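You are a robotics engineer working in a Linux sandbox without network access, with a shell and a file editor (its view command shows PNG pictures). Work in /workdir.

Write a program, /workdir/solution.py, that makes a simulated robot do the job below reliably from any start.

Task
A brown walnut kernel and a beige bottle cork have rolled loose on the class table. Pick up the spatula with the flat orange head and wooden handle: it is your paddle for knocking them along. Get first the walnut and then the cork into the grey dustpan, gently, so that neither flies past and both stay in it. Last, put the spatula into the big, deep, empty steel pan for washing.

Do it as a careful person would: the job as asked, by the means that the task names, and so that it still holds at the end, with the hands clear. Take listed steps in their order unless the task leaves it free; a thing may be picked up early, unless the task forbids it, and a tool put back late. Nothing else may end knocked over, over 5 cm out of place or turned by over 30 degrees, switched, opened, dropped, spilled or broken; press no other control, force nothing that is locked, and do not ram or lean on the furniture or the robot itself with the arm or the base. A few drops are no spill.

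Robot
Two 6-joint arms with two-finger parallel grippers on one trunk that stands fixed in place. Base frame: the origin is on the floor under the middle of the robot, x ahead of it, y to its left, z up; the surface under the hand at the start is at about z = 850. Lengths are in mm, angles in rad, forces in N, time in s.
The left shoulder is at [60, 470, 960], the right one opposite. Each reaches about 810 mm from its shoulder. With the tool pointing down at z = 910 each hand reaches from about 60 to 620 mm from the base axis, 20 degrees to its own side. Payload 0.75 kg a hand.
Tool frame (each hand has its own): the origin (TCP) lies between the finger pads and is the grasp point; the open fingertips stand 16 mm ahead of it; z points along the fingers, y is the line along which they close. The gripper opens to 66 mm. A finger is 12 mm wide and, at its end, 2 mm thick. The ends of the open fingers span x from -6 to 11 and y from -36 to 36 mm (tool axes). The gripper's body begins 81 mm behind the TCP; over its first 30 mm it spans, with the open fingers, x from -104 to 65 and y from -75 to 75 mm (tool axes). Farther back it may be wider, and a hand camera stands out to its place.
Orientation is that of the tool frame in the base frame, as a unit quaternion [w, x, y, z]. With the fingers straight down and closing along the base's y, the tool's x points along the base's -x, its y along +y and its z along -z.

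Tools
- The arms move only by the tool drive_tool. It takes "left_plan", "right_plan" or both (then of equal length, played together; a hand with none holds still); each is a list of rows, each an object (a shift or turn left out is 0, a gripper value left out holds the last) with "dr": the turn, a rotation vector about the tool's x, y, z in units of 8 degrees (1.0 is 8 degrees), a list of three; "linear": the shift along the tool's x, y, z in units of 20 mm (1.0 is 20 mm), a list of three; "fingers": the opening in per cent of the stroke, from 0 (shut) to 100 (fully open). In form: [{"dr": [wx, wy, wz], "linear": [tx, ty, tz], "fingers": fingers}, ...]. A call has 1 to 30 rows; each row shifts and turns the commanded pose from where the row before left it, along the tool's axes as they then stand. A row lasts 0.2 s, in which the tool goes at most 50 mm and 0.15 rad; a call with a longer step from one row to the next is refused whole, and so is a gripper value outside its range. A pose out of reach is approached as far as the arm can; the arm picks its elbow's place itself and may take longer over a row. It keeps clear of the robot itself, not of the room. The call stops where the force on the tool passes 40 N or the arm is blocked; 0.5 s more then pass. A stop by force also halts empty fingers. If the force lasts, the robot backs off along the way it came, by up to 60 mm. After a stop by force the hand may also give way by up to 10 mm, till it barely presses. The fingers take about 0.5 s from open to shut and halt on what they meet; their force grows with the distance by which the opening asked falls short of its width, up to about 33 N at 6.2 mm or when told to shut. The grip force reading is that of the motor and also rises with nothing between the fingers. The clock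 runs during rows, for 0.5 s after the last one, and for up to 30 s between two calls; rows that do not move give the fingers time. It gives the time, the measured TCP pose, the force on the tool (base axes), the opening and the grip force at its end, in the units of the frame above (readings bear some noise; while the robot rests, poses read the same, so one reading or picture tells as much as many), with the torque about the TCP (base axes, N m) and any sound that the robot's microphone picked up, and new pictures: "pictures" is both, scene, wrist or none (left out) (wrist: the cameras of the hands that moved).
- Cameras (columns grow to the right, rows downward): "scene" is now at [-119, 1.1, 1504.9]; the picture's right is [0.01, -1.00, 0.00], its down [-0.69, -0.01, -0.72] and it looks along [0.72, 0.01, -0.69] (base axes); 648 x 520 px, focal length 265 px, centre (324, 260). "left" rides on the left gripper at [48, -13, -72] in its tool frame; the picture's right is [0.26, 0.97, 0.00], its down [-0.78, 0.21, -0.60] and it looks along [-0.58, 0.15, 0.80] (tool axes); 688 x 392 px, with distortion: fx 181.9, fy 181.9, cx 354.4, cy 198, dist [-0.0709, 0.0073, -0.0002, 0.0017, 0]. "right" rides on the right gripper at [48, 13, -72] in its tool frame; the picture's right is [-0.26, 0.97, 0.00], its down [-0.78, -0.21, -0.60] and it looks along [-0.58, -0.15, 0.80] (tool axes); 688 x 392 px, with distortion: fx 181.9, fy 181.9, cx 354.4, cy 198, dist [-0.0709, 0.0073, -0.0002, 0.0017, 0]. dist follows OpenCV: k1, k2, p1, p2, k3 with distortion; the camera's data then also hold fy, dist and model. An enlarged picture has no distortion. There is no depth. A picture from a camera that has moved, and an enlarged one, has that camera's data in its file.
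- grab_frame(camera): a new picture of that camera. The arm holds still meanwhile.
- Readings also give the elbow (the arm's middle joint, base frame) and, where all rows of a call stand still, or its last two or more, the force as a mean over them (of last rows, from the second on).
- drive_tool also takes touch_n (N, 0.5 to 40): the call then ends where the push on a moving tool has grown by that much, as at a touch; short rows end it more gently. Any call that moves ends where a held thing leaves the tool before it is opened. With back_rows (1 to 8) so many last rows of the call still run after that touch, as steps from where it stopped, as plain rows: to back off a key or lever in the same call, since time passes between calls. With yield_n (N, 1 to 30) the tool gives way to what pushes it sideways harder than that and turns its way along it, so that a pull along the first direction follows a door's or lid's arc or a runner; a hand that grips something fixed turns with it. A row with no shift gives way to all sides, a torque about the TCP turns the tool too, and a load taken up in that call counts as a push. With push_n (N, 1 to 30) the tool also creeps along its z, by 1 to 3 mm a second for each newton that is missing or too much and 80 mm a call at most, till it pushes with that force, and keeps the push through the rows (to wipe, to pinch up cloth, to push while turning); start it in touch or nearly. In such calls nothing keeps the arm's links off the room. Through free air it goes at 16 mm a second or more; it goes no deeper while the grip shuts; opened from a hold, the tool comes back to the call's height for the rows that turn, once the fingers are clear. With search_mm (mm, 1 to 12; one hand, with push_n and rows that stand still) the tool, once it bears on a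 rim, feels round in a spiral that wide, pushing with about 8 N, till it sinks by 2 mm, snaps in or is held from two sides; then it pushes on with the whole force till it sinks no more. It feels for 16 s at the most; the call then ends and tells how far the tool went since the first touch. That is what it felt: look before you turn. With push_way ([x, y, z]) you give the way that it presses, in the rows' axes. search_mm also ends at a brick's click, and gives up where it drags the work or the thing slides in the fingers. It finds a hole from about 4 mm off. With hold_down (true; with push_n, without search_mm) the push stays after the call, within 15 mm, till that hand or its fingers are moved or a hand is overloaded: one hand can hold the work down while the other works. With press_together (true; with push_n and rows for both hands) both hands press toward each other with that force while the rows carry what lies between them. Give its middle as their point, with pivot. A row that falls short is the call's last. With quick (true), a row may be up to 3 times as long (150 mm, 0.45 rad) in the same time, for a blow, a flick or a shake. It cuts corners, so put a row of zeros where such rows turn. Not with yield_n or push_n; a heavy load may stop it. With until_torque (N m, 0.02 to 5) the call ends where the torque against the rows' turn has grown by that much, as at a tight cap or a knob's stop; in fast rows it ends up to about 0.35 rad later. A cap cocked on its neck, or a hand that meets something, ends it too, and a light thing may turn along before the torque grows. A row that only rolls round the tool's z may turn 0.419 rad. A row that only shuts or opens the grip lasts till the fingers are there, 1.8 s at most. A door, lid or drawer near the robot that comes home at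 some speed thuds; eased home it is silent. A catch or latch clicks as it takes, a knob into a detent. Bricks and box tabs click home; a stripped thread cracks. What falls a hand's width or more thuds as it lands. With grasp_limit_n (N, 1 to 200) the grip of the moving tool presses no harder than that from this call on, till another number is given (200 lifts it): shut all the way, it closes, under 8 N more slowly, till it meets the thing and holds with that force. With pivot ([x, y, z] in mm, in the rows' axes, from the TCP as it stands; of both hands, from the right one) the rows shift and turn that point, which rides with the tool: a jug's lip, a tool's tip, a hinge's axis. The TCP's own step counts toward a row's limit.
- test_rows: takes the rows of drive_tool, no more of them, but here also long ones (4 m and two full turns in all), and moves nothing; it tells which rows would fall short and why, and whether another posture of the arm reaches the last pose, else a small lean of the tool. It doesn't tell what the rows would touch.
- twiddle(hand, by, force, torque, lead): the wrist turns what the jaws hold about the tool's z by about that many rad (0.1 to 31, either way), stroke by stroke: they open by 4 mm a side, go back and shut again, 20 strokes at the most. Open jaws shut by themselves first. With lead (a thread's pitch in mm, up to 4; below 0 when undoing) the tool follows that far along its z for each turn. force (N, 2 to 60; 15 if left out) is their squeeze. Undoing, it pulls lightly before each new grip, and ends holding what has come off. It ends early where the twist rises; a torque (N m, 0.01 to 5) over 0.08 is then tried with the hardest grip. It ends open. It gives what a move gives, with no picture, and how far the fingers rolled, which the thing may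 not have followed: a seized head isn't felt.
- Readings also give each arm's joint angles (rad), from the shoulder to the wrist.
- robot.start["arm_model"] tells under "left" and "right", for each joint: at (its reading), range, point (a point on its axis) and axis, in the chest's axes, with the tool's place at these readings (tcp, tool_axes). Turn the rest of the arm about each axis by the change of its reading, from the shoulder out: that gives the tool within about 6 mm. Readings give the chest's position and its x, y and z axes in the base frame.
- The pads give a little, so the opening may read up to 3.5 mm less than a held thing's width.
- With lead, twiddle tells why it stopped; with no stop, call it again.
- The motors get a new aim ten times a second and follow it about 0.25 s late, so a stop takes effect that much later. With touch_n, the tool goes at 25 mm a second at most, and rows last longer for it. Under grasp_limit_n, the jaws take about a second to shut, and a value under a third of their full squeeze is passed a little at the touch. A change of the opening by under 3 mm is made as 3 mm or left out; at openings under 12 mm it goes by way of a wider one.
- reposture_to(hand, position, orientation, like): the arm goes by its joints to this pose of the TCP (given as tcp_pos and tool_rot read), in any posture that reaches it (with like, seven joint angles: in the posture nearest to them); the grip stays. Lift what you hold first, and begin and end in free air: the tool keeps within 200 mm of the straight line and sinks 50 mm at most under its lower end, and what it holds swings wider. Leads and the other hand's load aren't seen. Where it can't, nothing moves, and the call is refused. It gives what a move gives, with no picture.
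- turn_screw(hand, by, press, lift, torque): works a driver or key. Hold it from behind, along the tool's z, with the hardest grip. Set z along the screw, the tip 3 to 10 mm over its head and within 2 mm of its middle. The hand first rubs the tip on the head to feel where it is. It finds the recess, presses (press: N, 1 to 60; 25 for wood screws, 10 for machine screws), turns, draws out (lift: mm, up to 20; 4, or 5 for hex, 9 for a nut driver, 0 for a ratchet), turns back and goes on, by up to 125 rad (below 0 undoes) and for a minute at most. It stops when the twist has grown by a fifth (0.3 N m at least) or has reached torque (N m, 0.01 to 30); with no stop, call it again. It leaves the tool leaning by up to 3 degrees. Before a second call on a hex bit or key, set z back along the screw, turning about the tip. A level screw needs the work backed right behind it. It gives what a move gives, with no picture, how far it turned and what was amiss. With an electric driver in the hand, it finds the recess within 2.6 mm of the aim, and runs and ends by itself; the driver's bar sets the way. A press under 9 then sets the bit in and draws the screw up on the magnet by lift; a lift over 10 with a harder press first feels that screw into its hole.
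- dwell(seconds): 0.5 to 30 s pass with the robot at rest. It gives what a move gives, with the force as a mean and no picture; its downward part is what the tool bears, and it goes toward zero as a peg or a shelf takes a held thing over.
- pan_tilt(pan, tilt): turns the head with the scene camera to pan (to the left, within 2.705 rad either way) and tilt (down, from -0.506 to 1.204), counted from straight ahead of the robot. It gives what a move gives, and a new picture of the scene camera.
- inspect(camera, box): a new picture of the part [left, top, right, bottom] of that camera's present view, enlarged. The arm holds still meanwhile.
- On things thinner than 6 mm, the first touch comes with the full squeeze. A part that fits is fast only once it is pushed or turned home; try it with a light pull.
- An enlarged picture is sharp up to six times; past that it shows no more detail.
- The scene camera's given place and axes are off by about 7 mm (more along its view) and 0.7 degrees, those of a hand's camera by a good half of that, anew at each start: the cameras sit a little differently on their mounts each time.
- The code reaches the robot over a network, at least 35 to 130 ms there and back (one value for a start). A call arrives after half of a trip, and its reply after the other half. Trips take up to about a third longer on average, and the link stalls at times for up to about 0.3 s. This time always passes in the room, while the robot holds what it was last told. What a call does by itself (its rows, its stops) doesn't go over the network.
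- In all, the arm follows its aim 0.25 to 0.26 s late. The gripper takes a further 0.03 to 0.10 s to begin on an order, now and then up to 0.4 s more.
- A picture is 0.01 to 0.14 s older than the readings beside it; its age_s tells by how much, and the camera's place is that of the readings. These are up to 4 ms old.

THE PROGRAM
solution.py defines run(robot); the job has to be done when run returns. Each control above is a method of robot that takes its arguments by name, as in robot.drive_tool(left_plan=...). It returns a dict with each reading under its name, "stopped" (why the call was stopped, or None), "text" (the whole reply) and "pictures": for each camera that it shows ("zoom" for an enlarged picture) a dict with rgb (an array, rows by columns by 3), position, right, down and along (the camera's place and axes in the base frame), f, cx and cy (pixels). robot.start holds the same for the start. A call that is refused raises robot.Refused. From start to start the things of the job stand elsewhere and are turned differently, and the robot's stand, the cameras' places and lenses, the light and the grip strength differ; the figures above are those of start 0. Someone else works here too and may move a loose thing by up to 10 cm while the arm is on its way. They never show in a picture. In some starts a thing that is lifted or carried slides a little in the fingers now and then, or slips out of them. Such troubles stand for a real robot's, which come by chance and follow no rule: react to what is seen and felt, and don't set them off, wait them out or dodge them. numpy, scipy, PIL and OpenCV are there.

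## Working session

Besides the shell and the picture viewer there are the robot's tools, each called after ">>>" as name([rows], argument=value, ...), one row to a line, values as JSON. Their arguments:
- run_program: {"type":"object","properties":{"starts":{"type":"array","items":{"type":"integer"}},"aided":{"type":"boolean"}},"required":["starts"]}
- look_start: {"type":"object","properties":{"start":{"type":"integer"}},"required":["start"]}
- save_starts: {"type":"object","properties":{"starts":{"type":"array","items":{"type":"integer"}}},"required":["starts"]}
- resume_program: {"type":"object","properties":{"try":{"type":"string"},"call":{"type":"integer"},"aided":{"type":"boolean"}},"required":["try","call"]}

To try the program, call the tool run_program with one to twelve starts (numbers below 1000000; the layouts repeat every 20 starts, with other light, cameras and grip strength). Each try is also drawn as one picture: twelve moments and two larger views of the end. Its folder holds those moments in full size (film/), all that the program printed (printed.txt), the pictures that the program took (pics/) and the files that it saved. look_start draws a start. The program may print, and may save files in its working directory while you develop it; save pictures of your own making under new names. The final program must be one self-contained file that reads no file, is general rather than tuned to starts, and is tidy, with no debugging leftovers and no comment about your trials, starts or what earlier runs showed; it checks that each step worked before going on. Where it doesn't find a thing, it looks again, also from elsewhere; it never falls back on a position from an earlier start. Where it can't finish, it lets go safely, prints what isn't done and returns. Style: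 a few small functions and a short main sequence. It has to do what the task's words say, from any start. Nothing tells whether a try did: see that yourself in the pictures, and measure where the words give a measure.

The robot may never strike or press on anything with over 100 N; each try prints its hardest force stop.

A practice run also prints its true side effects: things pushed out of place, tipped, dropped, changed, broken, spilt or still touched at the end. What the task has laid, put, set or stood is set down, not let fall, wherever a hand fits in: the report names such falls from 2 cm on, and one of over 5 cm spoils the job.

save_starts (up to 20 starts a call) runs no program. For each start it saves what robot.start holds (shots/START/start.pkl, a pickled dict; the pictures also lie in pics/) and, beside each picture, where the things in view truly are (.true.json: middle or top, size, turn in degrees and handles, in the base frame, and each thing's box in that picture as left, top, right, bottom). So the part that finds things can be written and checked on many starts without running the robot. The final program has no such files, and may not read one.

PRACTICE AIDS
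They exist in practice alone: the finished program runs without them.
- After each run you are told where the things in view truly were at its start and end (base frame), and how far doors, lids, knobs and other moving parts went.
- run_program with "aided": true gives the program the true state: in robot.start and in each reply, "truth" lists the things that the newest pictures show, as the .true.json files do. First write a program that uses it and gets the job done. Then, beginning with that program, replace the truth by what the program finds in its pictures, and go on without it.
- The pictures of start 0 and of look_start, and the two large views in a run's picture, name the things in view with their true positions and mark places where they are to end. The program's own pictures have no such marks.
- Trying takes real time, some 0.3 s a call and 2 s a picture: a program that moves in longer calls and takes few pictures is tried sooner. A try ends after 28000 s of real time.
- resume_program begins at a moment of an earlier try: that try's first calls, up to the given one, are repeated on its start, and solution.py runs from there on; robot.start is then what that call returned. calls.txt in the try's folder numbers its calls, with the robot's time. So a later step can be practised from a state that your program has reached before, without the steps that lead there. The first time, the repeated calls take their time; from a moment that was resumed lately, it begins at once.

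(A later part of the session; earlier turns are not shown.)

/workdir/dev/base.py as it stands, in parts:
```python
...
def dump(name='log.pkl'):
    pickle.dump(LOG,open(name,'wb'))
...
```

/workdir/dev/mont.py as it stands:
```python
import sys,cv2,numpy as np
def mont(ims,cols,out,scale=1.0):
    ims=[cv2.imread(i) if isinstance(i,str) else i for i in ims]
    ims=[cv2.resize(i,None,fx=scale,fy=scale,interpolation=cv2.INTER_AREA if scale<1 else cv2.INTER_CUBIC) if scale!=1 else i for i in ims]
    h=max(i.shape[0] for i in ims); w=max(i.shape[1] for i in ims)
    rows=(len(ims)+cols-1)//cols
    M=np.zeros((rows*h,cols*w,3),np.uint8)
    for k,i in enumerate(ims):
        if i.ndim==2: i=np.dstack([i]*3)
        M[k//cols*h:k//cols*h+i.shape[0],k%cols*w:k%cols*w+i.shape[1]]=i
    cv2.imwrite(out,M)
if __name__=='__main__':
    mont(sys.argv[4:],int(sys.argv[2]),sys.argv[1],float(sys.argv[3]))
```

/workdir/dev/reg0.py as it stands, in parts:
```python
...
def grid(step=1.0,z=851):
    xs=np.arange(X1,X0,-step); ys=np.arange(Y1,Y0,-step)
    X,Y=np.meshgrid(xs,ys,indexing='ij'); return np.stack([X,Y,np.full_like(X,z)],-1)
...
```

```bash
cd /workdir; python3 - <<'E'
exec(open('/workdir/dev/base.py').read())
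A=pickle.load(open('runs/004_start0/out.pkl','rb'));B=pickle.load(open('runs/004_start21/out.pkl','rb'))
for i,(a,b) in enumerate(zip(A,B)):
    k=i%49
    if i<49 and not 13<=k<25 or k in (0,6,12,25,26): print(a[0],np.degrees(a[2]-a[1]),np.degrees(b[2]-b[1]))
E
```

```text
big [ 0.01  1.57 -0.62 -0.01  0.91 -0.11] [-0.28 -0.37 -0.27  0.62  0.62 -1.03]
step [-0.19  0.52  0.61  0.11 -0.17 -0.51] [-0.3  -0.57  0.38 -0.17 -0.   -0.28]
step [-0.27 -0.48  0.52 -0.4  -0.11 -0.1 ] [-0.27 -0.48  0.41 -0.23  0.18 -0.27]
step [-0.41 -0.8   0.49 -0.11  0.01 -0.5 ] [-0.41 -0.62  0.61  0.12  0.01 -0.72]
step [-0.33 -0.59  0.17 -0.1   0.19 -0.32] [-0.5  -0.71  0.69  0.13  0.01 -0.78]
step [-0.52 -0.62  0.49  0.02  0.19 -0.83] [-0.41 -0.62  0.43 -0.32  0.19 -0.2 ]
step [-0.21 -0.82  0.51 -0.38 -0.09 -0.08] [-0.32 -0.82  1.08  0.2  -0.49 -1.  ]
step [ 0.11  0.18 -0.49  0.02  0.71  0.72] [-0.12  0.18  0.08  0.71  0.42 -0.43]
step [-0.21  1.18 -0.4   0.7   0.82 -0.49] [-0.1   1.13 -0.4   0.47  0.7  -0.09]
step [-0.13  1.73 -0.71  0.41  0.7   0.19] [-0.01  1.61 -0.43  0.41  0.52  0.02]
step [ 0.01  1.81 -0.51  0.69  0.58 -0.1 ] [-0.1   1.41 -0.11  0.58  0.69 -0.1 ]
step [-0.19  1.72 -0.19  1.09  0.4  -0.68] [-0.08  1.49 -0.19  0.69  0.51  0.12]
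step [-0.28  1.57 -0.1   1.02  0.39 -0.63] [-0.11  1.57 -0.5   0.62  1.02 -0.23]
long [-0.32 -0.59  0.63 -0.2  -0.32 -0.71] [-0.21 -0.59  0.63  0.08 -0.32 -0.42]
long [ 0.01  1.52  0.01  0.79  0.51 -0.23] [-0.22  1.69 -0.39  0.79  0.68 -0.51]
long [-0.38 -0.47  0.11 -0.09  0.08 -0.71] [-0.32 -0.47  0.28 -0.32 -0.09 -0.31]
long [-0.11  1.8  -0.62  0.51  0.68 -0.23] [ 0.01  1.4  -0.27  0.39  0.62  0.18]
fine [-0.41  1.39 -0.2   0.42  0.08 -0.71] [-0.29  1.1   0.08  0.42  0.08 -0.6 ]
fine [-0.31  1.09  0.1   0.11 -0.29 -0.28] [-0.31  0.69  0.38  0.28 -0.12 -0.28]
fine [-0.38  0.67  0.4   0.2   0.03 -0.59] [-0.38  0.39  0.68  0.48 -0.09 -0.71]
fine [-0.39  0.37  0.7   0.4  -0.   -0.79] [-0.22  0.09  0.52 -0.12 -0.   -0.28]
fine [-0.58  0.07  0.71  0.77  0.2  -1.11] [-0.17 -0.21  0.31 -0.03  0.32 -0.3 ]
fine [-0.3  -0.23  0.72  0.17 -0.11 -0.5 ] [-0.19 -0.4   0.61 -0.11 -0.11 -0.1 ]
fine [-0.37 -0.53  0.79  0.38 -0.2  -0.82] [-0.37 -0.58  0.62  0.38  0.09 -0.7 ]
fine [-0.27 -0.71  0.58 -0.11  0.12 -0.5 ] [-0.27 -0.6   0.58 -0.11  0.01 -0.21]
fine [-0.23 -0.78  0.82  0.09 -0.31 -0.3 ] [-0.29 -0.73  0.71  0.38 -0.31 -0.81]
fine [-0.3  -0.62  0.38  0.01  0.01 -0.5 ] [-0.3  -0.39  0.32  0.18  0.12 -0.5 ]
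fine [ 0.   -0.09 -0.1   0.21  0.38  0.22] [ 0.   -0.09  0.02  0.21  0.32  0.1 ]
fine [ 0.01  0.21 -0.4   0.29  0.52  0.19] [-0.1   0.21 -0.28  0.69  0.81 -0.1 ]
fine [ 0.2   0.51 -0.29  0.38  0.2  -0.13] [ 0.03  0.51 -0.29  0.78  0.38 -0.41]
fine [-0.02  0.81 -0.48  0.52  0.58  0.13] [-0.02  0.81 -0.42  0.58  0.69 -0.1 ]
fine [-0.    0.99 -0.32  0.37  0.49  0.1 ] [-0.    1.11 -0.09  0.77  0.32 -0.3 ]
fine [ 0.01  1.29 -0.39  0.57  0.4  -0.22] [ 0.01  1.41 -0.28  0.51  0.51  0.13]
fine [ 0.02  1.59 -0.29  0.83  0.31 -0.31] [ 0.02  1.59 -0.12  0.83  0.08 -0.42]
fine [-0.19  1.78 -0.42  0.8   0.63 -0.39] [ 0.1   1.6  -0.31  0.4   0.51  0.18]
fine [-0.01  1.67 -0.32  0.6   0.48 -0.42] [-0.12  1.62 -0.2   0.31  0.19 -0.08]
fine [-0.22  1.69 -0.1   1.2   0.39 -0.8 ] [-0.11  1.52 -0.1   0.91  0.22 -0.4 ]
big [-0.32 -0.51  0.92  2.    0.31 -1.89] [-0.09 -0.28  0.52  1.31  0.48 -0.92]
step [-0.3  -0.21  0.39  0.2  -0.12 -0.43] [-0.3   0.31 -0.99 -0.2   0.8   0.32]
step [-0.09  2.18  0.    1.2   0.31 -0.52] [ 0.02  2.3  -0.28  0.68  0.19  0.11]
long [-0.19  0.02 -0.53 -0.09  0.4  -0.2 ] [-0.42 -0.72  0.9   0.49 -0.12 -0.71]
long [ 0.02  2.59 -0.51  0.63  0.31  0.  ] [-0.21  2.41 -0.68  1.31  0.88 -0.52]
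big [-0.38  1.6  -0.11  0.08 -0.02  0.02] [-0.21  1.72 -0.57  0.02 -0.08  0.19]
step [-0.42 -1.02  0.79 -0.18  0.01 -0.58] [-0.42 -0.62  0.21 -0.12  0.01 -0.18]
step [-0.21  2.   -1.09  0.42  1.01  0.31] [-0.09  1.72 -0.4   0.71  0.61  0.19]
long [-0.3  -0.62  0.39 -0.29 -0.22 -0.18] [-0.42 -0.62  0.5  -0.18  0.01 -0.18]
long [ 0.02  1.6  -0.8   0.48  0.73  0.48] [-0.09  1.77 -0.69  0.48  0.9   0.19]
```

```bash
cd /workdir; mkdir -p src; cat > src/a_geom.py <<'E'
import cv2
import numpy as np
from scipy import ndimage
from scipy.optimize import least_squares
from scipy.sparse import csr_matrix
from scipy.sparse.csgraph import dijkstra
from scipy.spatial.transform import Rotation

rad = np.radians
UP = np.array([0.0, 0.0, 1.0])
TABLE = 851.0                                   # top of the mat

# The arms: shoulders, link lengths, joint ranges, and how far a joint lags when it runs up or down.
SIDE = {"left": -1, "right": 1}
SHOULDER = {"left": np.array([60.0, 470, 960]), "right": np.array([60.0, -470, 960])}
UPPER_ARM, FOREARM, HAND, CRANK = 305.9, 300.0, 199.8, 0.1974
Q_LOW, Q_HIGH = rad([-100, -95, 6, -168, 7, -168]), rad([120, 66, 170, 168, 121, 168])
LAG_UP, LAG_DOWN = rad([-0.15, -0.6, -0.45, -0.3, -0.1, -0.2]), rad([0.15, 1.7, 0.55, 0.4, 0.55, 0.2])


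class Trouble(Exception):
    """A step of the job could not be done."""


# ---------------------------------------------------------------- geometry

def turn(vector):
    return Rotation.from_rotvec(vector).as_matrix()


def turn_y(angle):
    return turn(np.multiply.outer(angle, [0, 1.0, 0]))


def turn_z(angle):
    return turn(np.multiply.outer(angle, UP))


def heading(angle):
    return np.stack([np.cos(angle), np.sin(angle), np.zeros_like(angle, float)], -1)


def lifted(xy, height=0.0):
    """The points at this height over the table."""
    xy = np.asarray(xy, float)[..., :2]
    return np.concatenate([xy, np.full_like(xy[..., :1], TABLE + height)], -1)


def forward(side, q):
    """TCP and tool axes for six joint angles."""
    s = SIDE[side]
    swing = turn_z(s * q[0])
    fore = swing @ turn_y(q[1] + q[2])
    axes = fore @ turn_z(s * q[3]) @ turn_y(q[4]) @ turn_z(s * q[5])
    elbow = SHOULDER[side] + UPPER_ARM * (swing @ turn_y(q[1] + CRANK))[:, 2]
    return elbow + FOREARM * fore[:, 2] + HAND * axes[:, 2], axes


def inverse(side, tcp, axes):
    """Joint angles (elbow up, wrist unflipped) for one or many TCPs; NaN beyond reach."""
    s = SIDE[side]
    w = tcp - HAND * axes[:, 2] - SHOULDER[side]
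    d = np.linalg.norm(w, axis=-1)
    swing, lean = np.arctan2(w[..., 1], w[..., 0]), np.arccos(w[..., 2] / d)
    with np.errstate(invalid="ignore"):
        upper = lean - np.arccos((UPPER_ARM ** 2 + d * d - FOREARM ** 2) / (2 * UPPER_ARM * d)) - CRANK
        fore = lean + np.arccos((FOREARM ** 2 + d * d - UPPER_ARM ** 2) / (2 * FOREARM * d))
    fz = heading(swing) * np.sin(fore)[..., None] + UP * np.cos(fore)[..., None]
    fy = heading(swing + np.pi / 2)
    mx, my, mz = np.cross(fy, fz) @ axes, fy @ axes, fz @ axes
    return np.stack([s * swing, upper, fore - upper, s * np.arctan2(my[..., 2], mx[..., 2]),
                     np.arccos(np.clip(mz[..., 2], -1, 1)), s * np.arctan2(mz[..., 1], -mz[..., 0])], -1)


def joint_room(q):
    """Distance to the nearest end of a joint's range; negative where the pose can't be taken."""
    return np.nan_to_num(np.minimum(q - Q_LOW, Q_HIGH - q), nan=-1).min(-1)


# ---------------------------------------------------------------- cameras

class View:
    """A picture with its camera's place, axes (right, down, along) and lens."""

    def __init__(self, rgb, place, axes, f, centre, dist=None):
        self.rgb, self.place, self.axes, self.f, self.centre, self.dist = rgb, place, axes, f, centre, dist

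    @classmethod
    def of(cls, picture):
        axes = Rotation.from_matrix(np.column_stack([picture[k] for k in ("right", "down", "along")])).as_matrix()
        return cls(picture["rgb"], np.array(picture["position"], float), axes, picture["f"],
                   np.array([picture["cx"], picture["cy"]]) - 0.5, picture.get("dist"))

    def placed(self, place, axes):
        return View(self.rgb, place, axes, self.f, self.centre, self.dist)

    def pixels(self, points):
        d = (points - self.place) @ self.axes
        depth = np.where(d[..., 2] > 0.35 * np.linalg.norm(d, axis=-1), d[..., 2], np.nan)
        x, y = d[..., 0] / depth, d[..., 1] / depth
        if self.dist is not None:
            k1, k2, p1, p2, k3 = self.dist
            r2 = x * x + y * y
            g = 1 + r2 * (k1 + r2 * (k2 + r2 * k3))
            x, y = x * g + 2 * p1 * x * y + p2 * (r2 + 2 * x * x), y * g + p1 * (r2 + 2 * y * y) + 2 * p2 * x * y
        return np.nan_to_num(np.stack([x, y], -1) * self.f + self.centre, nan=-1e4)

    def ground(self, pixels, height=0.0):
        """Where the rays of these pixels (of an undistorted picture) meet a level plane."""
        xy = (np.asarray(pixels, float) - self.centre) / self.f
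        return meet(self.place, np.concatenate([xy, np.ones_like(xy[..., :1])], -1) @ self.axes.T, height)

    def sample(self, points, image=None):
        """The image's values at these points in space; zero outside the picture."""
        image = self.rgb if image is None else image
        uv = self.pixels(points).astype(np.float32)
        flat = uv.reshape(-1, uv.shape[-2], 2)
        values = cv2.remap(image, flat[..., 0], flat[..., 1], cv2.INTER_LINEAR)
        return values.reshape(uv.shape[:-1] + image.shape[2:])


def meet(origin, rays, height=0.0):
    return origin + rays * ((TABLE + height - origin[2]) / rays[..., 2:])


def table_grid(xs, ys, height=0.0):
    return lifted(np.stack(np.meshgrid(xs, ys, indexing="ij"), -1), height)


def orange(rgb):
    r, g, b = np.moveaxis(rgb.astype(np.float32), -1, 0)
    return (g < 0.56 * r) & (b < 0.5 * r) & (r > 80)


def blur(image, sigma):
    return cv2.GaussianBlur(image.astype(np.float32), (0, 0), sigma)


def mat_print(rgb):
    """The white print on the mat in a top view, and where the mat shows."""
    box = np.ones((7, 7), np.uint8)
    mat = cv2.erode(cv2.morphologyEx(orange(rgb).astype(np.uint8), cv2.MORPH_CLOSE, box), box)
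    white = np.log(rgb[..., 1:].sum(-1, dtype=np.float32) + 8) * mat
    fine, coarse = (blur(white, s) / (blur(mat, s) + 1e-3) for s in (1, 4))
    return (fine - coarse) * mat, mat


def match_print(seen, known, grid, reach, half):
    """Patches of the print in one top view, where they lie in the other, and how sharply."""
    (a, a_mat), (b, b_mat) = seen, known
    edge, found = half + reach, []
    for i in range(edge, a.shape[0] - edge, half):
        for j in range(edge, a.shape[1] - edge, half):
            patch = np.s_[i - half:i + half, j - half:j + half]
            if a_mat[patch].mean() < 0.5 or b_mat[patch].mean() < 0.4:
                continue
            s = cv2.matchTemplate(b[i - edge:i + edge, j - edge:j + edge], a[patch], cv2.TM_CCORR_NORMED)
            m, n = np.unravel_index(s.argmax(), s.shape)
            if s[m, n] < 0.35 or min(m, n) == 0 or max(m, n) == 2 * reach:
                continue
            p = s[m - 1:m + 2, n - 1:n + 2].astype(float)
            cross = (p[0, 2] + p[2, 0] - p[0, 0] - p[2, 2]) / 4
            bend = np.array([[2 * p[1, 1] - p[0, 1] - p[2, 1], cross], [cross, 2 * p[1, 1] - p[1, 0] - p[1, 2]]])
            sharp, ways = np.linalg.eigh(bend)
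            if sharp[0] > 1e-4:
                fraction = np.linalg.solve(bend, [p[2, 1] - p[0, 1], p[1, 2] - p[1, 0]]) / 2
                shift = np.clip(fraction, -1, 1) + [m - reach, n - reach]
                found.append((grid[i, j], grid[i, j] + [*shift, 0], (ways * np.sqrt(sharp / sharp[1])).T * s[m, n]))
    return [np.array(column) for column in zip(*found)]


class Calibration:
    """What the readings don't tell: the errors of the head camera, the joints and the hand cameras.

    They are estimated, picture by picture, from the print on the mat as head and hands see it.
    For each arm: joint offsets, the play in the present posture, the camera's mount, the shoulder's place.
    """
    ARM_SPREAD = np.r_[rad([1.2, 1.2, 1.2, 2.5, 2.5, 2.5]), rad([0.15, 0.12, 0.15, 0.4, 0.3, 0.3]),
                       rad([0.35] * 3), [3.0] * 3, [2.0] * 3]
    GRID = table_grid(np.arange(190.0, 910), np.arange(-500.0, 620))

    def __init__(self):
        spread = np.r_[rad([0.6] * 3), [6.0] * 3, self.ARM_SPREAD, self.ARM_SPREAD]
        self.x, self.cov, self.pictures = np.zeros(len(spread)), np.diag(spread ** 2), {"left": 0, "right": 0}

    @staticmethod
    def start(side):
        return 6 if side == "left" else 27

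    def head(self, view, x=None):
        x = self.x if x is None else x
        return view.placed(view.place + x[3:6], turn(x[:3]) @ view.axes)

    def arm(self, side, x=None):
        """Joint offsets, camera turn, camera shift and shoulder shift."""
        a = (self.x if x is None else x)[self.start(side):]
        return a[:6] + a[6:12], a[12:15], a[15:18], a[18:21]

    def hand(self, side, q, mounted, x=None):
        """The true view of a hand camera that is given in the tool frame."""
        offsets, tilt, shift, base = self.arm(side, x)
        tcp, axes = forward(side, q + offsets)
        return mounted.placed(tcp + base + axes @ (mounted.place + shift), axes @ turn(tilt) @ mounted.axes)

    def update(self, side, q, mounted, overview):
        """Learn from one hand picture; False if the print wasn't recognised in it."""
        play = self.start(side) + np.arange(6, 12)
        mean, cov = self.x.copy(), self.cov.copy()
        mean[play], cov[play], cov[:, play] = 0, 0, 0
        cov[play, play] = self.ARM_SPREAD[6:12] ** 2
        root, z = np.linalg.cholesky(cov), np.zeros(len(mean))
        wide = [(50, 45, (12, 5, 2))] if self.pictures[side] < 3 else []
        for reach, half, scales in wide + [(14, 30, (3, 1)), (4, 25, (0.6,))]:
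            x = mean + root @ z
            head, hand = self.head(overview, x), self.hand(side, q, mounted, x)
            found = match_print(mat_print(hand.sample(self.GRID)), mat_print(head.sample(self.GRID)), self.GRID, reach, half)
            if not found or len(found[0]) < 12:
                return False
            rays = (found[0] - hand.place) @ hand.axes, (found[1] - head.place) @ head.axes

            def misfit(z):
                views = self.hand(side, q, mounted, mean + root @ z), self.head(overview, mean + root @ z)
                a, b = (meet(v.place, r @ v.axes.T)[:, :2] for v, r in zip(views, rays))
                return np.einsum("nij,nj->ni", found[2], a - b)

            def cost(z, scale):
                e = misfit(z)
                return np.r_[(e / np.sqrt(0.4 * scale ** 2 + 0.4 * (e ** 2).sum(1, keepdims=True))).ravel(), z]

            for scale in scales:
                fit = least_squares(cost, z, args=(scale,), max_nfev=12)
                z = fit.x
        good = np.linalg.norm(misfit(z), axis=1) < 0.6
        DEBUG('sight', side, good.sum(), len(good), round(z @ z, 1))
        if good.sum() < 25 or good.mean() < 0.55:
            return False
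        self.x, self.cov = mean + root @ z, root @ np.linalg.inv(fit.jac.T @ fit.jac) @ root.T
        self.pictures[side] += 1
        return True
E
cat > dev/dbg.py <<'E'
import pickle as _pk, time as _time
np.set_printoptions(precision=1, suppress=True, linewidth=170)
_LOG=[]; _OUT=[]; _T0=_time.time()
def DEBUG(*a):
    s=' '.join(str(round(x,2) if isinstance(x,float) else x) for x in a)
    _OUT.append(s)
    if globals().get('ECHO'): print(s)
    else:
        with open('debug.txt','a') as f: f.write(s+'\n')
def KEEP(tag,**k): _LOG.append((tag,k))
def DUMP():
    _pk.dump(_LOG,open('log.pkl','wb'))
E
cat > dev/t_cal.py <<'E'
import sys
exec(open('/workdir/src/a_geom.py').read()); exec(open('/workdir/dev/dbg.py').read()); ECHO=1
import pickle,time
for run in sys.argv[1:]:
    L=pickle.load(open(run+'/log.pkl','rb'))
    Z=[View.of(r['pictures']['zoom']) for t,r in L if t=='zoom_scene']
    big=View(None,Z[0].place,Z[0].axes,850.,np.array([648,260.]))
    uv=np.stack(np.meshgrid(np.arange(1296),np.arange(520)),-1); P=big.ground(uv); im=np.zeros((520,1296,3),np.uint8)
    for z in Z:
        s=z.sample(P); ok=cv2.erode((s.min(-1)>0).astype(np.uint8),np.ones((3,3)))>0; im[ok]=s[ok]
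    big.rgb=im; cal=Calibration()
    for k,(t,r) in enumerate([x for x in L[1:] if 'left' in x[1]['pictures']]):
        if k not in (0,1,3,11,14,16,17,18,19,20,5,13): continue
        v=View.of(r['pictures']['left']); q=np.delete(r['left_joint angles'],2)
        p=np.array(r['left_tcp_pos']); R=Rotation.from_quat(np.roll(r['left_tool_rot'],-1)).as_matrix()
        m=v.placed(R.T@(v.place-p),R.T@v.axes)
        def tip():
            o,_,_,b=cal.arm('left'); p,R=forward('left',q+o); return p+b+R@[-130,0,120]
        a=tip(); t0=time.time(); ok=cal.update('left',q,m,big)
        print(k,ok,'tip change',tip()-a,'t',round(time.time()-t0,1),'head',np.degrees(cal.x[:3]),cal.x[3:6],'dq',np.degrees(cal.x[6:12]),'mount',cal.x[21:24])
E
python3 dev/t_cal.py runs/003_start0 runs/003_start21 | paste - - 
```

```text
sight left 141 154 1.7	0 True tip change [ 1.1  2.  -3. ] t 1.1 head [-0.2  0.7 -0. ] [-0.5 -1.4 -1.8] dq [-0.2  0.2  0.2 -0.2  0.1 -0.9] mount [-0.1  0.4  0.2]
sight left 201 206 7.1	1 True tip change [-6.  -2.2 -2.9] t 1.1 head [-0.2  0.6  0.1] [ 0.5  2.1 -2.1] dq [ 0.   0.3  0.2 -0.1  0.5 -0.5] mount [-2.6  5.9 -0.1]
sight left 156 157 2.7	3 True tip change [-0.9  0.9  1.4] t 0.9 head [-0.2  0.6  0.2] [-0.8  1.2 -2.4] dq [ 0.1  0.   0.4 -0.2  0.6 -0.2] mount [-2.5  5.8  0.2]
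sight left 208 210 3.9	5 True tip change [ 2.1  3.3 -0.3] t 0.7 head [-0.2  0.6  0.2] [-1.1  4.   0.4] dq [-0.3 -0.3  0.6  0.1  0.7 -0.7] mount [-3.   6.   0.9]
sight left 168 169 1.7	11 True tip change [-0.2  3.  -0.9] t 0.7 head [-0.2  0.6  0.2] [-1.9  4.4  0.8] dq [-0.4 -0.4  1.  -0.   0.4 -0.7] mount [-2.3  6.4  0.3]
sight left 132 134 1.7	13 True tip change [-0.1  0.4 -0.1] t 0.7 head [-0.2  0.6  0.3] [-2.1  4.4  1.6] dq [-0.5 -0.4  0.9 -0.   0.4 -0.7] mount [-2.3  6.5  0.2]
sight left 103 105 7.1	14 True tip change [ 0.3 -0.5 -0.1] t 0.7 head [-0.2  0.6  0.2] [-1.7  3.7  2.5] dq [-0.5 -0.   0.4 -0.1  0.5 -0.7] mount [-2.9  6.6  0.2]
sight left 92 95 5.3	16 True tip change [ 2.4 -1.4  3.3] t 0.7 head [-0.2  0.6  0.2] [-0.6  3.8  1.9] dq [-0.5 -0.1  0.4 -0.   0.5 -0.7] mount [-4.1  6.4  2.6]
sight left 120 123 1.0	17 True tip change [-0.5 -0.  -0.1] t 0.7 head [-0.2  0.6  0.2] [-0.7  3.8  2. ] dq [-0.5 -0.1  0.4 -0.   0.4 -0.6] mount [-4.1  6.3  2.7]
sight left 160 160 1.7	18 True tip change [ 0.  -0.6 -0.7] t 0.7 head [-0.2  0.6  0.2] [-0.8  3.6  1.7] dq [-0.5 -0.1  0.4  0.   0.4 -0.6] mount [-4.   6.4  2.3]
sight left 114 114 0.8	19 True tip change [-0.6  0.4  0.1] t 0.7 head [-0.2  0.6  0.2] [-0.9  3.6  1.9] dq [-0.5 -0.1  0.4  0.   0.4 -0.6] mount [-3.9  6.4  2.2]
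sight left 177 179 0.7	20 True tip change [ 0.4  0.6 -0.6] t 0.8 head [-0.2  0.6  0.2] [-0.8  3.4  1.9] dq [-0.5 -0.1  0.5  0.   0.4 -0.6] mount [-3.9  6.4  2.1]
sight left 169 173 7.1	0 True tip change [-11.2 -15.7  -2.9] t 1.1 head [-0.3 -0.2 -0.3] [-1.9 -4.6 -3.8] dq [-1.2 -0.3 -0.   4.7 -0.  -1.6] mount [-0.4  1.2 -0. ]
sight left 181 186 2.2	1 True tip change [ 1.4  4.7 -2.7] t 1.0 head [-0.2 -0.2 -0.4] [-0.7 -2.2 -4.2] dq [-1.4 -0.3  0.   4.5  0.3 -2. ] mount [-1.   1.2  0.6]
sight left 140 141 2.4	3 True tip change [ 2.9 -0.7  2.9] t 0.9 head [-0.2 -0.2 -0.4] [-1.8 -3.3  0.2] dq [-1.5  0.1 -1.   4.5  0.8 -2.1] mount [-1.4  0.7 -0. ]
sight left 226 238 1.8	5 True tip change [-0.2 -0.   1.1] t 0.8 head [-0.2 -0.2 -0.3] [-3.3 -3.7  2.6] dq [-1.6 -0.2 -1.1  4.4  1.2 -2. ] mount [-2.2  0.3  1.2]
sight left 171 177 15.2	11 True tip change [-1.3  9.5 -4.6] t 0.7 head [-0.2 -0.2 -0.2] [-5.  -1.9  4.3] dq [-1.9 -0.5 -0.1  4.4  0.5 -2.1] mount [-0.5  1.3 -0.5]
sight left 114 115 4.0	13 True tip change [ 0.1 -0.7 -1. ] t 0.6 head [-0.2 -0.2 -0.2] [-3.9 -1.6  3.5] dq [-2.  -0.4 -0.2  4.4  0.5 -2.2] mount [-0.6  1.3 -0.4]
sight left 104 107 10.3	14 True tip change [ 1.1 -2.9  1.2] t 0.6 head [-0.2 -0.2 -0.3] [-3.8 -1.   1.9] dq [-1.9 -0.6  0.3  4.4  0.3 -2.2] mount [ 0.1  1.2 -0.3]
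sight left 101 108 8.3	16 True tip change [-0.1 -1.2  3.1] t 0.7 head [-0.2 -0.2 -0.3] [-2.4 -0.9  0.9] dq [-2.  -0.6  0.3  4.6  0.3 -2.3] mount [-1.4  1.4  2. ]
sight left 121 124 2.2	17 True tip change [-1.6 -0.4  0.2] t 0.6 head [-0.2 -0.2 -0.3] [-2.2 -0.8  1. ] dq [-2.  -0.7  0.3  4.6  0.3 -2.4] mount [-1.8  1.2  2.5]
sight left 157 159 9.1	18 True tip change [-0.6  0.6 -2.6] t 0.7 head [-0.2 -0.2 -0.3] [-1.9 -1.2  0.3] dq [-1.9 -0.6  0.3  4.6  0.2 -2.4] mount [-1.7  1.3  1.9]
sight left 126 132 23.9	19 True tip change [2.1 1.1 0. ] t 0.7 head [-0.2 -0.2 -0.3] [-1.9 -1.2  0.2] dq [-2.  -0.5  0.3  4.6  0.3 -2.4] mount [-1.3  1.6  1. ]
sight left 180 185 14.1	20 True tip change [-2.7  0.4  1.2] t 0.7 head [-0.2 -0.2 -0.3] [-2.1 -1.2  0.6] dq [-2.  -0.6  0.2  4.6  0.4 -2.4] mount [-1.3  1.5  0.9]
```

```bash
cd /workdir; cat > src/b_arm.py <<'E'


# ---------------------------------------------------------------- the arms

class Arm:
    """One arm, moved in true coordinates, with the friction of its joints allowed for."""

    def __init__(self, robot, side, calibration):
        self.robot, self.side, self.calibration = robot, side, calibration
        self.take(robot.start)
        tcp, axes = forward(side, self.q)
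        view = View.of(robot.start["pictures"][side])
        self.mount = view.placed((view.place - tcp) @ axes, axes.T @ view.axes)
        self.lag = np.array([LAG_DOWN, LAG_UP])
        self.way, self.aim = np.zeros(6), self.q

    def take(self, reply):
        side = self.side
        rough = np.delete(reply[side + "_joint angles"], 2)
        axes = Rotation.from_quat(np.roll(reply[side + "_tool_rot"], -1)).as_matrix()
        fine = inverse(side, np.array(reply[side + "_tcp_pos"], float), axes)
        self.q = fine if np.abs(fine - rough).max() < 0.02 else rough
        self.gap, self.force = reply[side + "_finger_gap"], np.array(reply[side + "_contact_force"])
        self.reply = reply

    def pose(self, q=None):
        offsets, _, _, base = self.calibration.arm(self.side)
        tcp, axes = forward(self.side, (self.q if q is None else q) + offsets)
        return tcp + base, axes

    def joints(self, tcp, axes):
        offsets, _, _, base = self.calibration.arm(self.side)
        return inverse(self.side, tcp - base, axes) - offsets

    def reposture(self, q):
        """Go by the joints; this also tells the motors' aim anew after a stop."""
        tcp, axes = forward(self.side, q)
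        quaternion = np.roll(Rotation.from_matrix(axes).as_quat(), 1)
        self.take(self.robot.reposture_to(hand=self.side, position=tcp.tolist(), orientation=quaternion.tolist(),
                                          like=np.insert(q, 2, 0).tolist()))
        self.aim, self.way = q, np.clip((q - self.q) / rad(0.5), -1, 1)

    def follow(self, path, fingers=None, **options):
        """Run through these joint angles, a row for each. False if something stopped the arm."""
        path = np.array(path)
        if not np.isfinite(path).all():
            raise Trouble(f"the {self.side} arm can't reach that far")
        rows, last = [], self.q
        for q in path:
            self.way = np.clip(self.way + (q - last) / rad(0.1), -1, 1)
            aim = q - self.lag.mean(0) - self.way * (self.lag[1] - self.lag[0]) / 2
            rows += self.rows(self.aim, aim)
            self.aim, last = aim, q
        if fingers is not None:
            rows[0]["fingers"] = fingers
        for first in range(0, len(rows), 30):
            self.take(self.robot.drive_tool(**{self.side + "_plan": rows[first:first + 30]}, **options))
            if self.reply["stopped"] or "out of reach" in self.reply["text"]:
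                DEBUG('STOP', self.reply["stopped"], [l for l in self.reply["text"].split('\n') if 'reach' in l], self.force)
                self.reposture(self.q)
                return False
        error = np.clip(self.q - last, -0.02, 0.02)
        self.lag[1] += 0.35 * error * (self.way > 0.9)
        self.lag[0] += 0.35 * error * (self.way < -0.9)
        return True

    def rows(self, q0, q1):
        (p0, r0), (p1, r1) = forward(self.side, q0), forward(self.side, q1)
        shift, spin = (p1 - p0) @ r0, Rotation.from_matrix(r0.T @ r1).as_rotvec()
        if np.linalg.norm(shift) > 49 or np.linalg.norm(spin) > 0.148 or np.abs(q1 - q0).max() > 0.2:
            return self.rows(q0, (q0 + q1) / 2) + self.rows((q0 + q1) / 2, q1)
        return [{"linear": (shift / 20).tolist(), "dr": (spin / rad(8)).tolist()}]

    def line(self, tcp, axes, step=25, **options):
        """Go straight to a pose, by about `step` mm a row."""
        start, start_axes = self.pose()
        spin = Rotation.from_matrix(start_axes.T @ axes).as_rotvec()
        count = int(max(np.linalg.norm(tcp - start) / step, np.linalg.norm(spin) / 0.1)) + 1
        return self.follow([self.joints(start + s * (tcp - start), start_axes @ turn(s * spin))
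                            for s in np.arange(1, count + 1) / count], **options)

    def swing(self, q, **options):
        """Go by the joints, all in step."""
        count = int(max(np.abs(q - self.q).sum() / 0.22, np.linalg.norm(self.pose(q)[0] - self.pose()[0]) / 38)) + 1
        return self.follow(np.linspace(self.q, q, count + 1)[1:], **options)

    def settle(self, tcp, axes, point=np.zeros(3), within=(3, 3, 1.0)):
        """Correct the pose till this point of the tool is close enough to its place."""
        for _ in range(5):
            now, now_axes = self.pose()
            if np.all(np.abs(now + now_axes @ point - tcp - axes @ point) < within) or not self.line(tcp, axes):
                break

    def grip(self, fingers):
        self.take(self.robot.drive_tool(**{self.side + "_plan": [{"fingers": fingers}]}))

    def picture(self):
        view = View.of(self.robot.grab_frame(camera=self.side)["pictures"][self.side])
        return view.placed(self.mount.place, self.mount.axes)


class Head:
    """The scene camera, held still over the table."""

    def __init__(self, robot, calibration):
        self.robot, self.calibration = robot, calibration
        self.wide = View.of(robot.pan_tilt(pan=0.0, tilt=0.8)["pictures"]["scene"])

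    def enlarge(self, middle, f):
        half = np.array([324, 260]) * self.wide.f / f
        middle = np.clip(middle, half, np.array([648, 520]) - half)
        box = np.round(np.r_[middle - half, middle + half]).astype(int).tolist()
        return View.of(self.robot.inspect(camera="scene", box=box)["pictures"]["zoom"])

    def look_at(self, point, f=1400):
        return self.calibration.head(self.enlarge(self.calibration.head(self.wide).pixels(point), f))

    def survey(self, f=860):
        """The whole work place in one picture, joined from two enlarged ones; not yet calibrated."""
        joined = View(np.zeros((510, 1260, 3), np.uint8), self.wide.place, self.wide.axes, f, np.array([630.0, 255.0]))
        points = joined.ground(np.stack(np.meshgrid(np.arange(1260), np.arange(510)), -1))
        for part in (np.s_[:, :630], np.s_[:, 630:]):
            middle = self.wide.pixels(points[part][255, 315])
            joined.rgb[part] = self.enlarge(middle, f).sample(points[part])
        return joined
E
cat > dev/e4.py <<'E'
ALPHA=rad(50); LEVER=175.
def tool_for(a,m,alpha):
    z=np.cos(alpha)*a+np.sin(alpha)*m; x=np.cos(alpha)*m-np.sin(alpha)*a
    return np.column_stack([x,np.cross(z,x),z])
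def run(robot):
    try: run2(robot)
    finally: DUMP()
def run2(robot):
    cal=Calibration(); L,R=Arm(robot,'left',cal),Arm(robot,'right',cal)
    for a in (L,R): a.reposture(rad([0,-25,87,0,115,0]))
    head=Head(robot,cal); ov=head.survey(); KEEP('survey',v=vars(ov))
    T={}
    def upd(r):
        for t in r.get('truth') or []: T[t['name']]=t
    def look(p,tag=''):
        half=np.array([324,260])*head.wide.f/1300; m=head.wide.pixels(np.array(p,float))
        r=robot.inspect(camera='scene',box=np.r_[m-half,m+half].astype(int).tolist()); upd(r)
        s=T['dough spatula']; tcp,ax=L.pose()
        KEEP('look',v=vars(cal.head(View.of(r['pictures']['zoom']))),T=dict(T),pose=(tcp,ax),tag2=tag)
        DEBUG(tag,'t',L.reply['clock'],'spat in hand',(np.array(s['centre'])-tcp)@ax,'yaw/tilt',s['yaw'],s['tilt'],s['foot_top_z'],'| wal',T['walnut kernel']['centre'],T['walnut kernel']['tilt'],'cork',T['bottle cork']['centre'],T['bottle cork']['tilt'],'dp',T['dustpan']['centre'],'gap',L.gap)
    def sight():
        v=L.picture(); KEEP('hand',v=vars(v),q=L.q); return cal.update('left',L.q,v,ov)
    upd(robot.start)
    for q in ([43,15,65,0,100,43],[40,5,95,30,30,140],[35,20,80,50,95,40],[40,20,75,-20,60,-60]):
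        L.swing(rad(q)); sight()
    s=T['dough spatula']; a=heading(rad(s['yaw'])); tip=np.array(s['centre'])+a*117.5; tip[2]=TABLE+4.5
    ax=tool_for(a,-UP,ALPHA)
    low=np.array([11,0,16.]); G=np.array([6,0,12.])
    tcp=tip-a*LEVER-ax@G; tcp[2]=TABLE+1.5-(ax@low)[2]
    L.swing(L.joints(tcp+UP*70,ax),fingers=65); sight()
    L.line(tcp+UP*15,ax); L.line(tcp,ax,5); L.settle(tcp,ax,low); DEBUG('at grasp',L.pose()[0]-tcp,L.force)
    look(tip-a*100,'pre'); sight()
    p,A=L.pose(); TIP=(tip-p)@A; TIP[1]=0; al=np.arctan2(-(a@A)[0],(a@A)[2]); DEBUG('TIP',TIP,np.degrees(al),'centre',TIP-117.5*np.array([-np.sin(al),0,np.cos(al)]))
    L.grip(0); look(tip-a*100,'shut'); KEEP('hand',v=vars(L.picture()),q=L.q)
    L.line(tcp+UP*30,ax,8); L.line(tcp+UP*150,ax); look(tip-a*100+UP*150,'lifted'); KEEP('hand',v=vars(L.picture()),q=L.q)
    def bpose(pt,ang,slant,face):
        u=heading(rad(ang)); b=rad(slant); a=-UP*np.cos(b)+u*np.sin(b); m=face*(u*np.cos(b)+UP*np.sin(b))
        ax=tool_for(a,m,al); return pt-ax@TIP,ax
    def tipnow():
        p,A=L.pose(); return p+A@TIP
    def push(name,to,slant,face,hfun=lambda p:0,gap=4):
        o=np.array(T[name]['centre'],float); d=lifted(to)-lifted(o); n=np.linalg.norm(d); u=d/n; ang=np.degrees(np.arctan2(u[1],u[0]))
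        p0=lifted(o-u*38,gap)
        q=L.joints(*bpose(p0+UP*90,ang,slant,face)); DEBUG('push',name,ang,n,np.degrees(q),np.degrees(L.joints(*bpose(lifted(to,gap),ang,slant,face))))
        L.swing(q); L.line(*bpose(p0+UP*25,ang,slant,face)); sight()
        L.line(*bpose(p0+UP*3,ang,slant,face),6); L.settle(*bpose(p0,ang,slant,face),TIP); DEBUG('down',tipnow()-p0); look(p0+UP*50,'down')
        N=int((n+22)/20)+1; errs=[]
        for k in range(1,N+1):
            p=p0+u*(n+22)*k/N; p=p+UP*hfun(p)
            L.line(*bpose(p,ang,slant,face),7); errs.append((tipnow()-p)[2])
            if k==N//2: look(p+UP*50,'mid')
        DEBUG('z errs',np.array(errs)); look(p+UP*50,'end'); sight()
        L.line(*bpose(p-u*12+UP*10,ang,slant,face),8); L.line(*bpose(p-u*12+UP*100,ang,slant,face))
    ramp=lambda p: 6*np.clip((p[0]-405)/45,0,1)
    push('walnut kernel',[365,125],0,-1)
    push('walnut kernel',[365,250],0,-1)
    push('walnut kernel',[540,290],0,1,ramp)
    push('bottle cork',[480,0],-15,-1)
    push('bottle cork',[365,110],0,-1)
    push('bottle cork',[365,240],0,-1)
    push('bottle cork',[530,240],0,1,ramp)
    look([500,250,860],'final')
E
cat src/a_geom.py dev/dbg.py src/b_arm.py dev/e4.py > solution.py; python3 - <<'E'
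exec(open('/workdir/solution.py').read())
al=ALPHA; TIP=np.array([6,0,12.])+LEVER*np.array([-np.sin(al),0,np.cos(al)])
def bpose(pt,ang,slant,face):
    u=heading(rad(ang)); b=rad(slant); a=-UP*np.cos(b)+u*np.sin(b); m=face*(u*np.cos(b)+UP*np.sin(b))
    ax=tool_for(a,m,al); return pt-ax@TIP,ax
print(tool_for(heading(0.),UP,al), tool_for(heading(0.),-UP,al))
for p,ang,sl,f in (([530,129],182,0,-1),([380,125],182,0,-1),([365,90],90,0,-1),([365,240],90,0,-1),([330,240],13,0,1),([530,290],13,0,1),([590,-68],148,-15,-1),([500,-10],148,-15,-1),([507,-26],136,0,-1),([365,110],136,0,-1),([327,240],0,0,1),([520,240],0,0,1)):
    print(p,ang,[np.degrees(inverse('left',*bpose(lifted(p,h),ang,sl,f))).round() for h in (4,100)])
E
```

```text
[[-0.8  0.   0.6]
 [ 0.  -1.   0. ]
 [ 0.6  0.   0.8]] [[-0.8 -0.   0.6]
 [-0.   1.   0. ]
 [-0.6  0.  -0.8]]
[530, 129] 182 [array([  49.,   22.,   79.,  -48.,   54., -109.]), array([  49.,   21.,   61.,  -40.,   67., -123.])]
[380, 125] 182 [array([ 66.,   7., 100., -53.,  63., -90.]), array([  66.,    4.,   85.,  -48.,   74., -105.])]
[365, 90] 90 [array([ 35.,   5., 103.,  53.,  52.,  99.]), array([ 35.,   2.,  88.,  44.,  64., 114.])]
[365, 240] 90 [array([ 12.,  -6., 116.,  54.,  68.,  81.]), array([ 12.,  -9., 101.,  50.,  80.,  96.])]
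[330, 240] 13 [array([ 68., -10., 120., -53.,  70., -79.]), array([ 68., -13., 105., -50.,  82., -95.])]
[530, 290] 13 [array([  35.,    6.,  102.,  -51.,   47., -104.]), array([  35.,    3.,   86.,  -42.,   60., -120.])]
[590, -68] 148 [array([  52.,   37.,   63.,  -49.,   24., -125.]), array([  52.,   37.,   46.,  -30.,   38., -147.])]
[500, -10] 148 [array([ 56.,  18.,  95., -81.,  22., -89.]), array([  56.,   13.,   83.,  -49.,   30., -125.])]
[507, -26] 136 [array([  49.,   30.,   65.,   -7.,   35., -171.]), array([  49.,   33.,   42.,   -5.,   55., -174.])]
[365, 110] 136 [array([  53.,   -7.,  117.,  -19.,   21., -157.]), array([  53.,  -10.,  102.,  -11.,   39., -166.])]
[327, 240] 0 [array([ 66., -17., 127., -55.,  59., -89.]), array([  66.,  -20.,  111.,  -48.,   72., -105.])]
[520, 240] 0 [array([  38.,    5.,  102.,  -48.,   40., -113.]), array([  38.,    3.,   87.,  -36.,   53., -129.])]
```

```bash
cd /workdir; sed -i "s/push('bottle cork',\[365,110\]/push('bottle cork',[360,80]/" dev/e4.py; cat src/a_geom.py dev/dbg.py src/b_arm.py dev/e4.py > solution.py
```

```text
(no output)
```

>>> run_program(starts=[0], aided=true)

```text
start 0: the program crashed; ended at 157 s after 113 calls; force stops 0; side effects: dough spatula is still touched; picture: runs/005_start0/film.png
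truly, at the start (base frame, mm): dough spatula middle [432.0, -61.0, 856.0], turned -69.0 degrees; walnut kernel middle [494.0, 129.0, 855.0], turned 57.0 degrees; dustpan middle [587.0, 290.0, 883.0], turned 180.0 degrees; bottle cork middle [557.0, -48.0, 865.0], turned 115.0 degrees; deep steel pan middle [503.0, -309.0, 901.0], turned 5.0 degrees; baking mat middle [550.0, 53.0, 851.0], its own corners [[300.0, 398.0, 851.0], [300.0, -292.0, 851.0], [799.0, -292.0, 851.0], [800.0, 398.0, 851.0]], 100% lying open
truly, at the end (base frame, mm): dough spatula middle [495.0, -11.0, 1085.0], turned -32.0 degrees; walnut kernel middle [495.0, 287.0, 860.0], turned 74.0 degrees; dustpan middle [597.0, 291.0, 883.0], turned 180.0 degrees; bottle cork middle [571.0, -56.0, 865.0], turned 116.0 degrees; deep steel pan middle [503.0, -309.0, 901.0], turned 5.0 degrees; baking mat middle [550.0, 53.0, 851.0], its own corners [[300.0, 398.0, 851.0], [300.0, -292.0, 851.0], [799.0, -292.0, 851.0], [800.0, 398.0, 851.0]], 100% lying open
Traceback (most recent call last):
  File "solution.py", line 382, in run
    try: run2(robot)
         ~~~~^^^^^^^
  File "solution.py", line 435, in run2
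    push('bottle cork',[360,80],0,-1)
    ~~~~^^^^^^^^^^^^^^^^^^^^^^^^^^^^^
  File "solution.py", line 421, in push
    L.swing(q); L.line(*bpose(p0+UP*25,ang,slant,face)); sight()
    ~~~~~~~^^^
  File "solution.py", line 335, in swing
    count = int(max(np.abs(q - self.q).sum() / 0.22, np.linalg.norm(self.pose(q)[0] - self.pose()[0]) / 38)) + 1
            ~~~^^^^^^^^^^^^^^^^^^^^^^^^^^^^^^^^^^^^^^^^^^^^^^^^^^^^^^^^^^^^^^^^^^^^^^^^^^^^^^^^^^^^^^^^^^^^^
ValueError: cannot convert float NaN to integer
```

```bash
cd /workdir; cut -c1-230 runs/005_start0/debug.txt
```

```text
sight left 140 149 1.7
sight left 187 188 7.7
sight left 143 144 3.4
sight left 131 131 0.9
sight left 80 85 2.4
at grasp [ 0.6  0.4 -0.6] [-1.1  1.2 -5.5]
pre t 36.7 spat in hand [-37.   -0.7  50.6] yaw/tilt -69.0 0 [851.0, 860.0] | wal [494.0, 129.0, 855.0] 23 cork [557.0, -48.0, 865.0] 0 dp [587.0, 290.0, 883.0] gap 43.0
TIP [-127.     0.   126.1] 50.21 centre [-36.7   0.   50.9]
shut t 38.2 spat in hand [-36.6   2.3  50.8] yaw/tilt -71.0 0 [852.0, 861.0] | wal [494.0, 129.0, 855.0] 23 cork [557.0, -48.0, 865.0] 0 dp [587.0, 290.0, 883.0] gap 14.6
lifted t 41.8 spat in hand [-36.3   2.9  50.3] yaw/tilt -71.0 0 [997.0, 1007.0] | wal [494.0, 129.0, 855.0] 23 cork [557.0, -48.0, 865.0] 0 dp [587.0, 290.0, 883.0] gap 14.6
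push walnut kernel -178.22 129.06 [  48.8   20.4   63.3  -41.2   64.8 -121.5] [ 68.9   5.9 101.5 -54.1  63.7 -87.3]
sight left 99 101 3.2
down [-0.2 -0.2 -0.2]
down t 51.8 spat in hand [-30.3  -0.3  52.7] yaw/tilt 99.0 90 [858.0, 1094.0] | wal [494.0, 129.0, 855.0] 23 cork [557.0, -48.0, 865.0] 0 dp [587.0, 290.0, 883.0] gap 14.6
mid t 57.1 spat in hand [-30.1  -1.5  52.5] yaw/tilt 48.0 91 [859.0, 1095.0] | wal [455.0, 132.0, 855.0] 21 cork [557.0, -48.0, 865.0] 0 dp [587.0, 290.0, 883.0] gap 14.6
z errs [0.6 0.2 1.6 0.4 2.3 2.4 1.6 3.1]
end t 62.2 spat in hand [-29.9  -1.6  53.9] yaw/tilt 24.0 91 [861.0, 1097.0] | wal [388.0, 134.0, 855.0] 18 cork [557.0, -48.0, 865.0] 0 dp [587.0, 290.0, 883.0] gap 14.6
sight left 87 90 1.2
push walnut kernel 101.21 118.26 [ 34.6   1.6  89.3  40.4  55.5 122.8] [ 11.4 -11.7 121.6  54.7  60.   88.1]
sight left 139 140 1.2
down [-0.4  1.4  0.7]
down t 83.2 spat in hand [-31.9  -4.4  52.2] yaw/tilt -23.0 91 [858.0, 1094.0] | wal [388.0, 134.0, 855.0] 18 cork [557.0, -48.0, 865.0] 0 dp [587.0, 290.0, 883.0] gap 14.6
mid t 88.2 spat in hand [-34.3  -4.6  53.1] yaw/tilt -35.0 90 [856.0, 1092.0] | wal [375.0, 175.0, 856.0] 23 cork [557.0, -48.0, 865.0] 0 dp [587.0, 290.0, 883.0] gap 14.6
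z errs [-1.5 -1.7  1.8  1.1 -0.8  1.   1.8  1.6]
end t 93.3 spat in hand [-34.7  -4.3  53.5] yaw/tilt -14.0 90 [856.0, 1092.0] | wal [365.0, 245.0, 857.0] 37 cork [557.0, -48.0, 865.0] 0 dp [587.0, 290.0, 883.0] gap 14.6
sight left 147 150 0.4
push walnut kernel 14.42 180.69 [ 69.5 -11.8 104.1 -50.3  83.1 -91.3] [  35.2    8.    98.6  -51.5   48.  -102.7]
sight left 141 142 0.8
down [-0.9 -2.3 -0.8]
down t 114.6 spat in hand [-30.8   1.2  57.4] yaw/tilt 10.0 93 [855.0, 1090.0] | wal [365.0, 245.0, 857.0] 37 cork [557.0, -48.0, 865.0] 0 dp [587.0, 290.0, 883.0] gap 14.6
mid t 120.9 spat in hand [-39.4   1.2  45.3] yaw/tilt -167.0 79 [859.0, 1092.0] | wal [365.0, 245.0, 857.0] 37 cork [557.0, -48.0, 865.0] 0 dp [588.0, 290.0, 883.0] gap 14.6
z errs [ 0.6 -0.4  0.5 -0.   0.4 -0.3 -0.7 -1.9  0.3  1.  -1.4]
end t 128.6 spat in hand [-42.2   2.1  41.5] yaw/tilt -167.0 74 [865.0, 1093.0] | wal [494.0, 287.0, 860.0] 18 cork [557.0, -48.0, 865.0] 0 dp [597.0, 292.0, 883.0] gap 14.9
sight left 80 81 0.2
push bottle cork 148.06 90.74 [  51.9   35.8   48.5  -31.9   35.3 -144. ] [ 58.1  14.6 100.4 -86.2  23.1 -82.1]
sight left 35 37 0.6
down [ 4.3 -2.5 25.8]
down t 144.3 spat in hand [-37.3  -0.   39.2] yaw/tilt -16.0 91 [879.0, 1114.0] | wal [494.0, 287.0, 860.0] 18 cork [557.0, -50.0, 864.0] 1 dp [597.0, 292.0, 883.0] gap 14.9
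mid t 148.9 spat in hand [-12.9   0.7  55.5] yaw/tilt -32.0 123 [879.0, 1082.0] | wal [494.0, 287.0, 860.0] 18 cork [573.0, -60.0, 865.0] 1 dp [597.0, 291.0, 883.0] gap 14.9
z errs [ 22.2  13.8  -7.4 -23.  -16.  -10.4]
end t 153.2 spat in hand [-2.2  0.3 59.4] yaw/tilt -32.0 134 [898.0, 1074.0] | wal [494.0, 287.0, 860.0] 18 cork [571.0, -56.0, 865.0] 0 dp [597.0, 291.0, 883.0] gap 14.9
sight left 89 90 0.3
push bottle cork 147.2 251.03 [48.9  nan  nan  nan  nan  nan] [  62.4   -0.7  109.8  -44.7   32.1 -119.7]
```

```bash
cd /workdir; cat > dev/sheet.py <<'E'
import sys,pickle,cv2,numpy as np
sys.path.insert(0,'/workdir/dev')
from mont import mont
def sheet(run,tag,cols,scale,sel=None,out='/workdir/v/a.png'):
    L=pickle.load(open(run+'/log.pkl','rb')); ims=[]
    for i,(t,k) in enumerate([x for x in L if x[0]==tag]):
        if sel and i not in sel: continue
        im=np.ascontiguousarray(k['v']['rgb'][...,::-1]); cv2.putText(im,f"{i} {k.get('tag2','')}",(5,28),0,0.9,(0,255,0),2); ims.append(im)
    mont(ims,cols,out,scale)
if __name__=='__main__':
    sheet(sys.argv[1],sys.argv[2],int(sys.argv[3]),float(sys.argv[4]),eval(sys.argv[5]) if len(sys.argv)>5 else None,*sys.argv[6:])
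E
python3 dev/sheet.py runs/005_start0 look 4 0.62 "[1,2,3,4,6,7,8,9,10,11,12,13]"; python3 dev/sheet.py runs/005_start0 hand 3 0.7 "[6,7,8,9,10,11,12,13,14]" v/b.png; cat runs/005_start0/calls.txt | awk '{print $4}' | sort | uniq -c
```

```text
     77 drive_tool
     16 grab_frame
     17 inspect
      1 pan_tilt
      2 reposture_to
```

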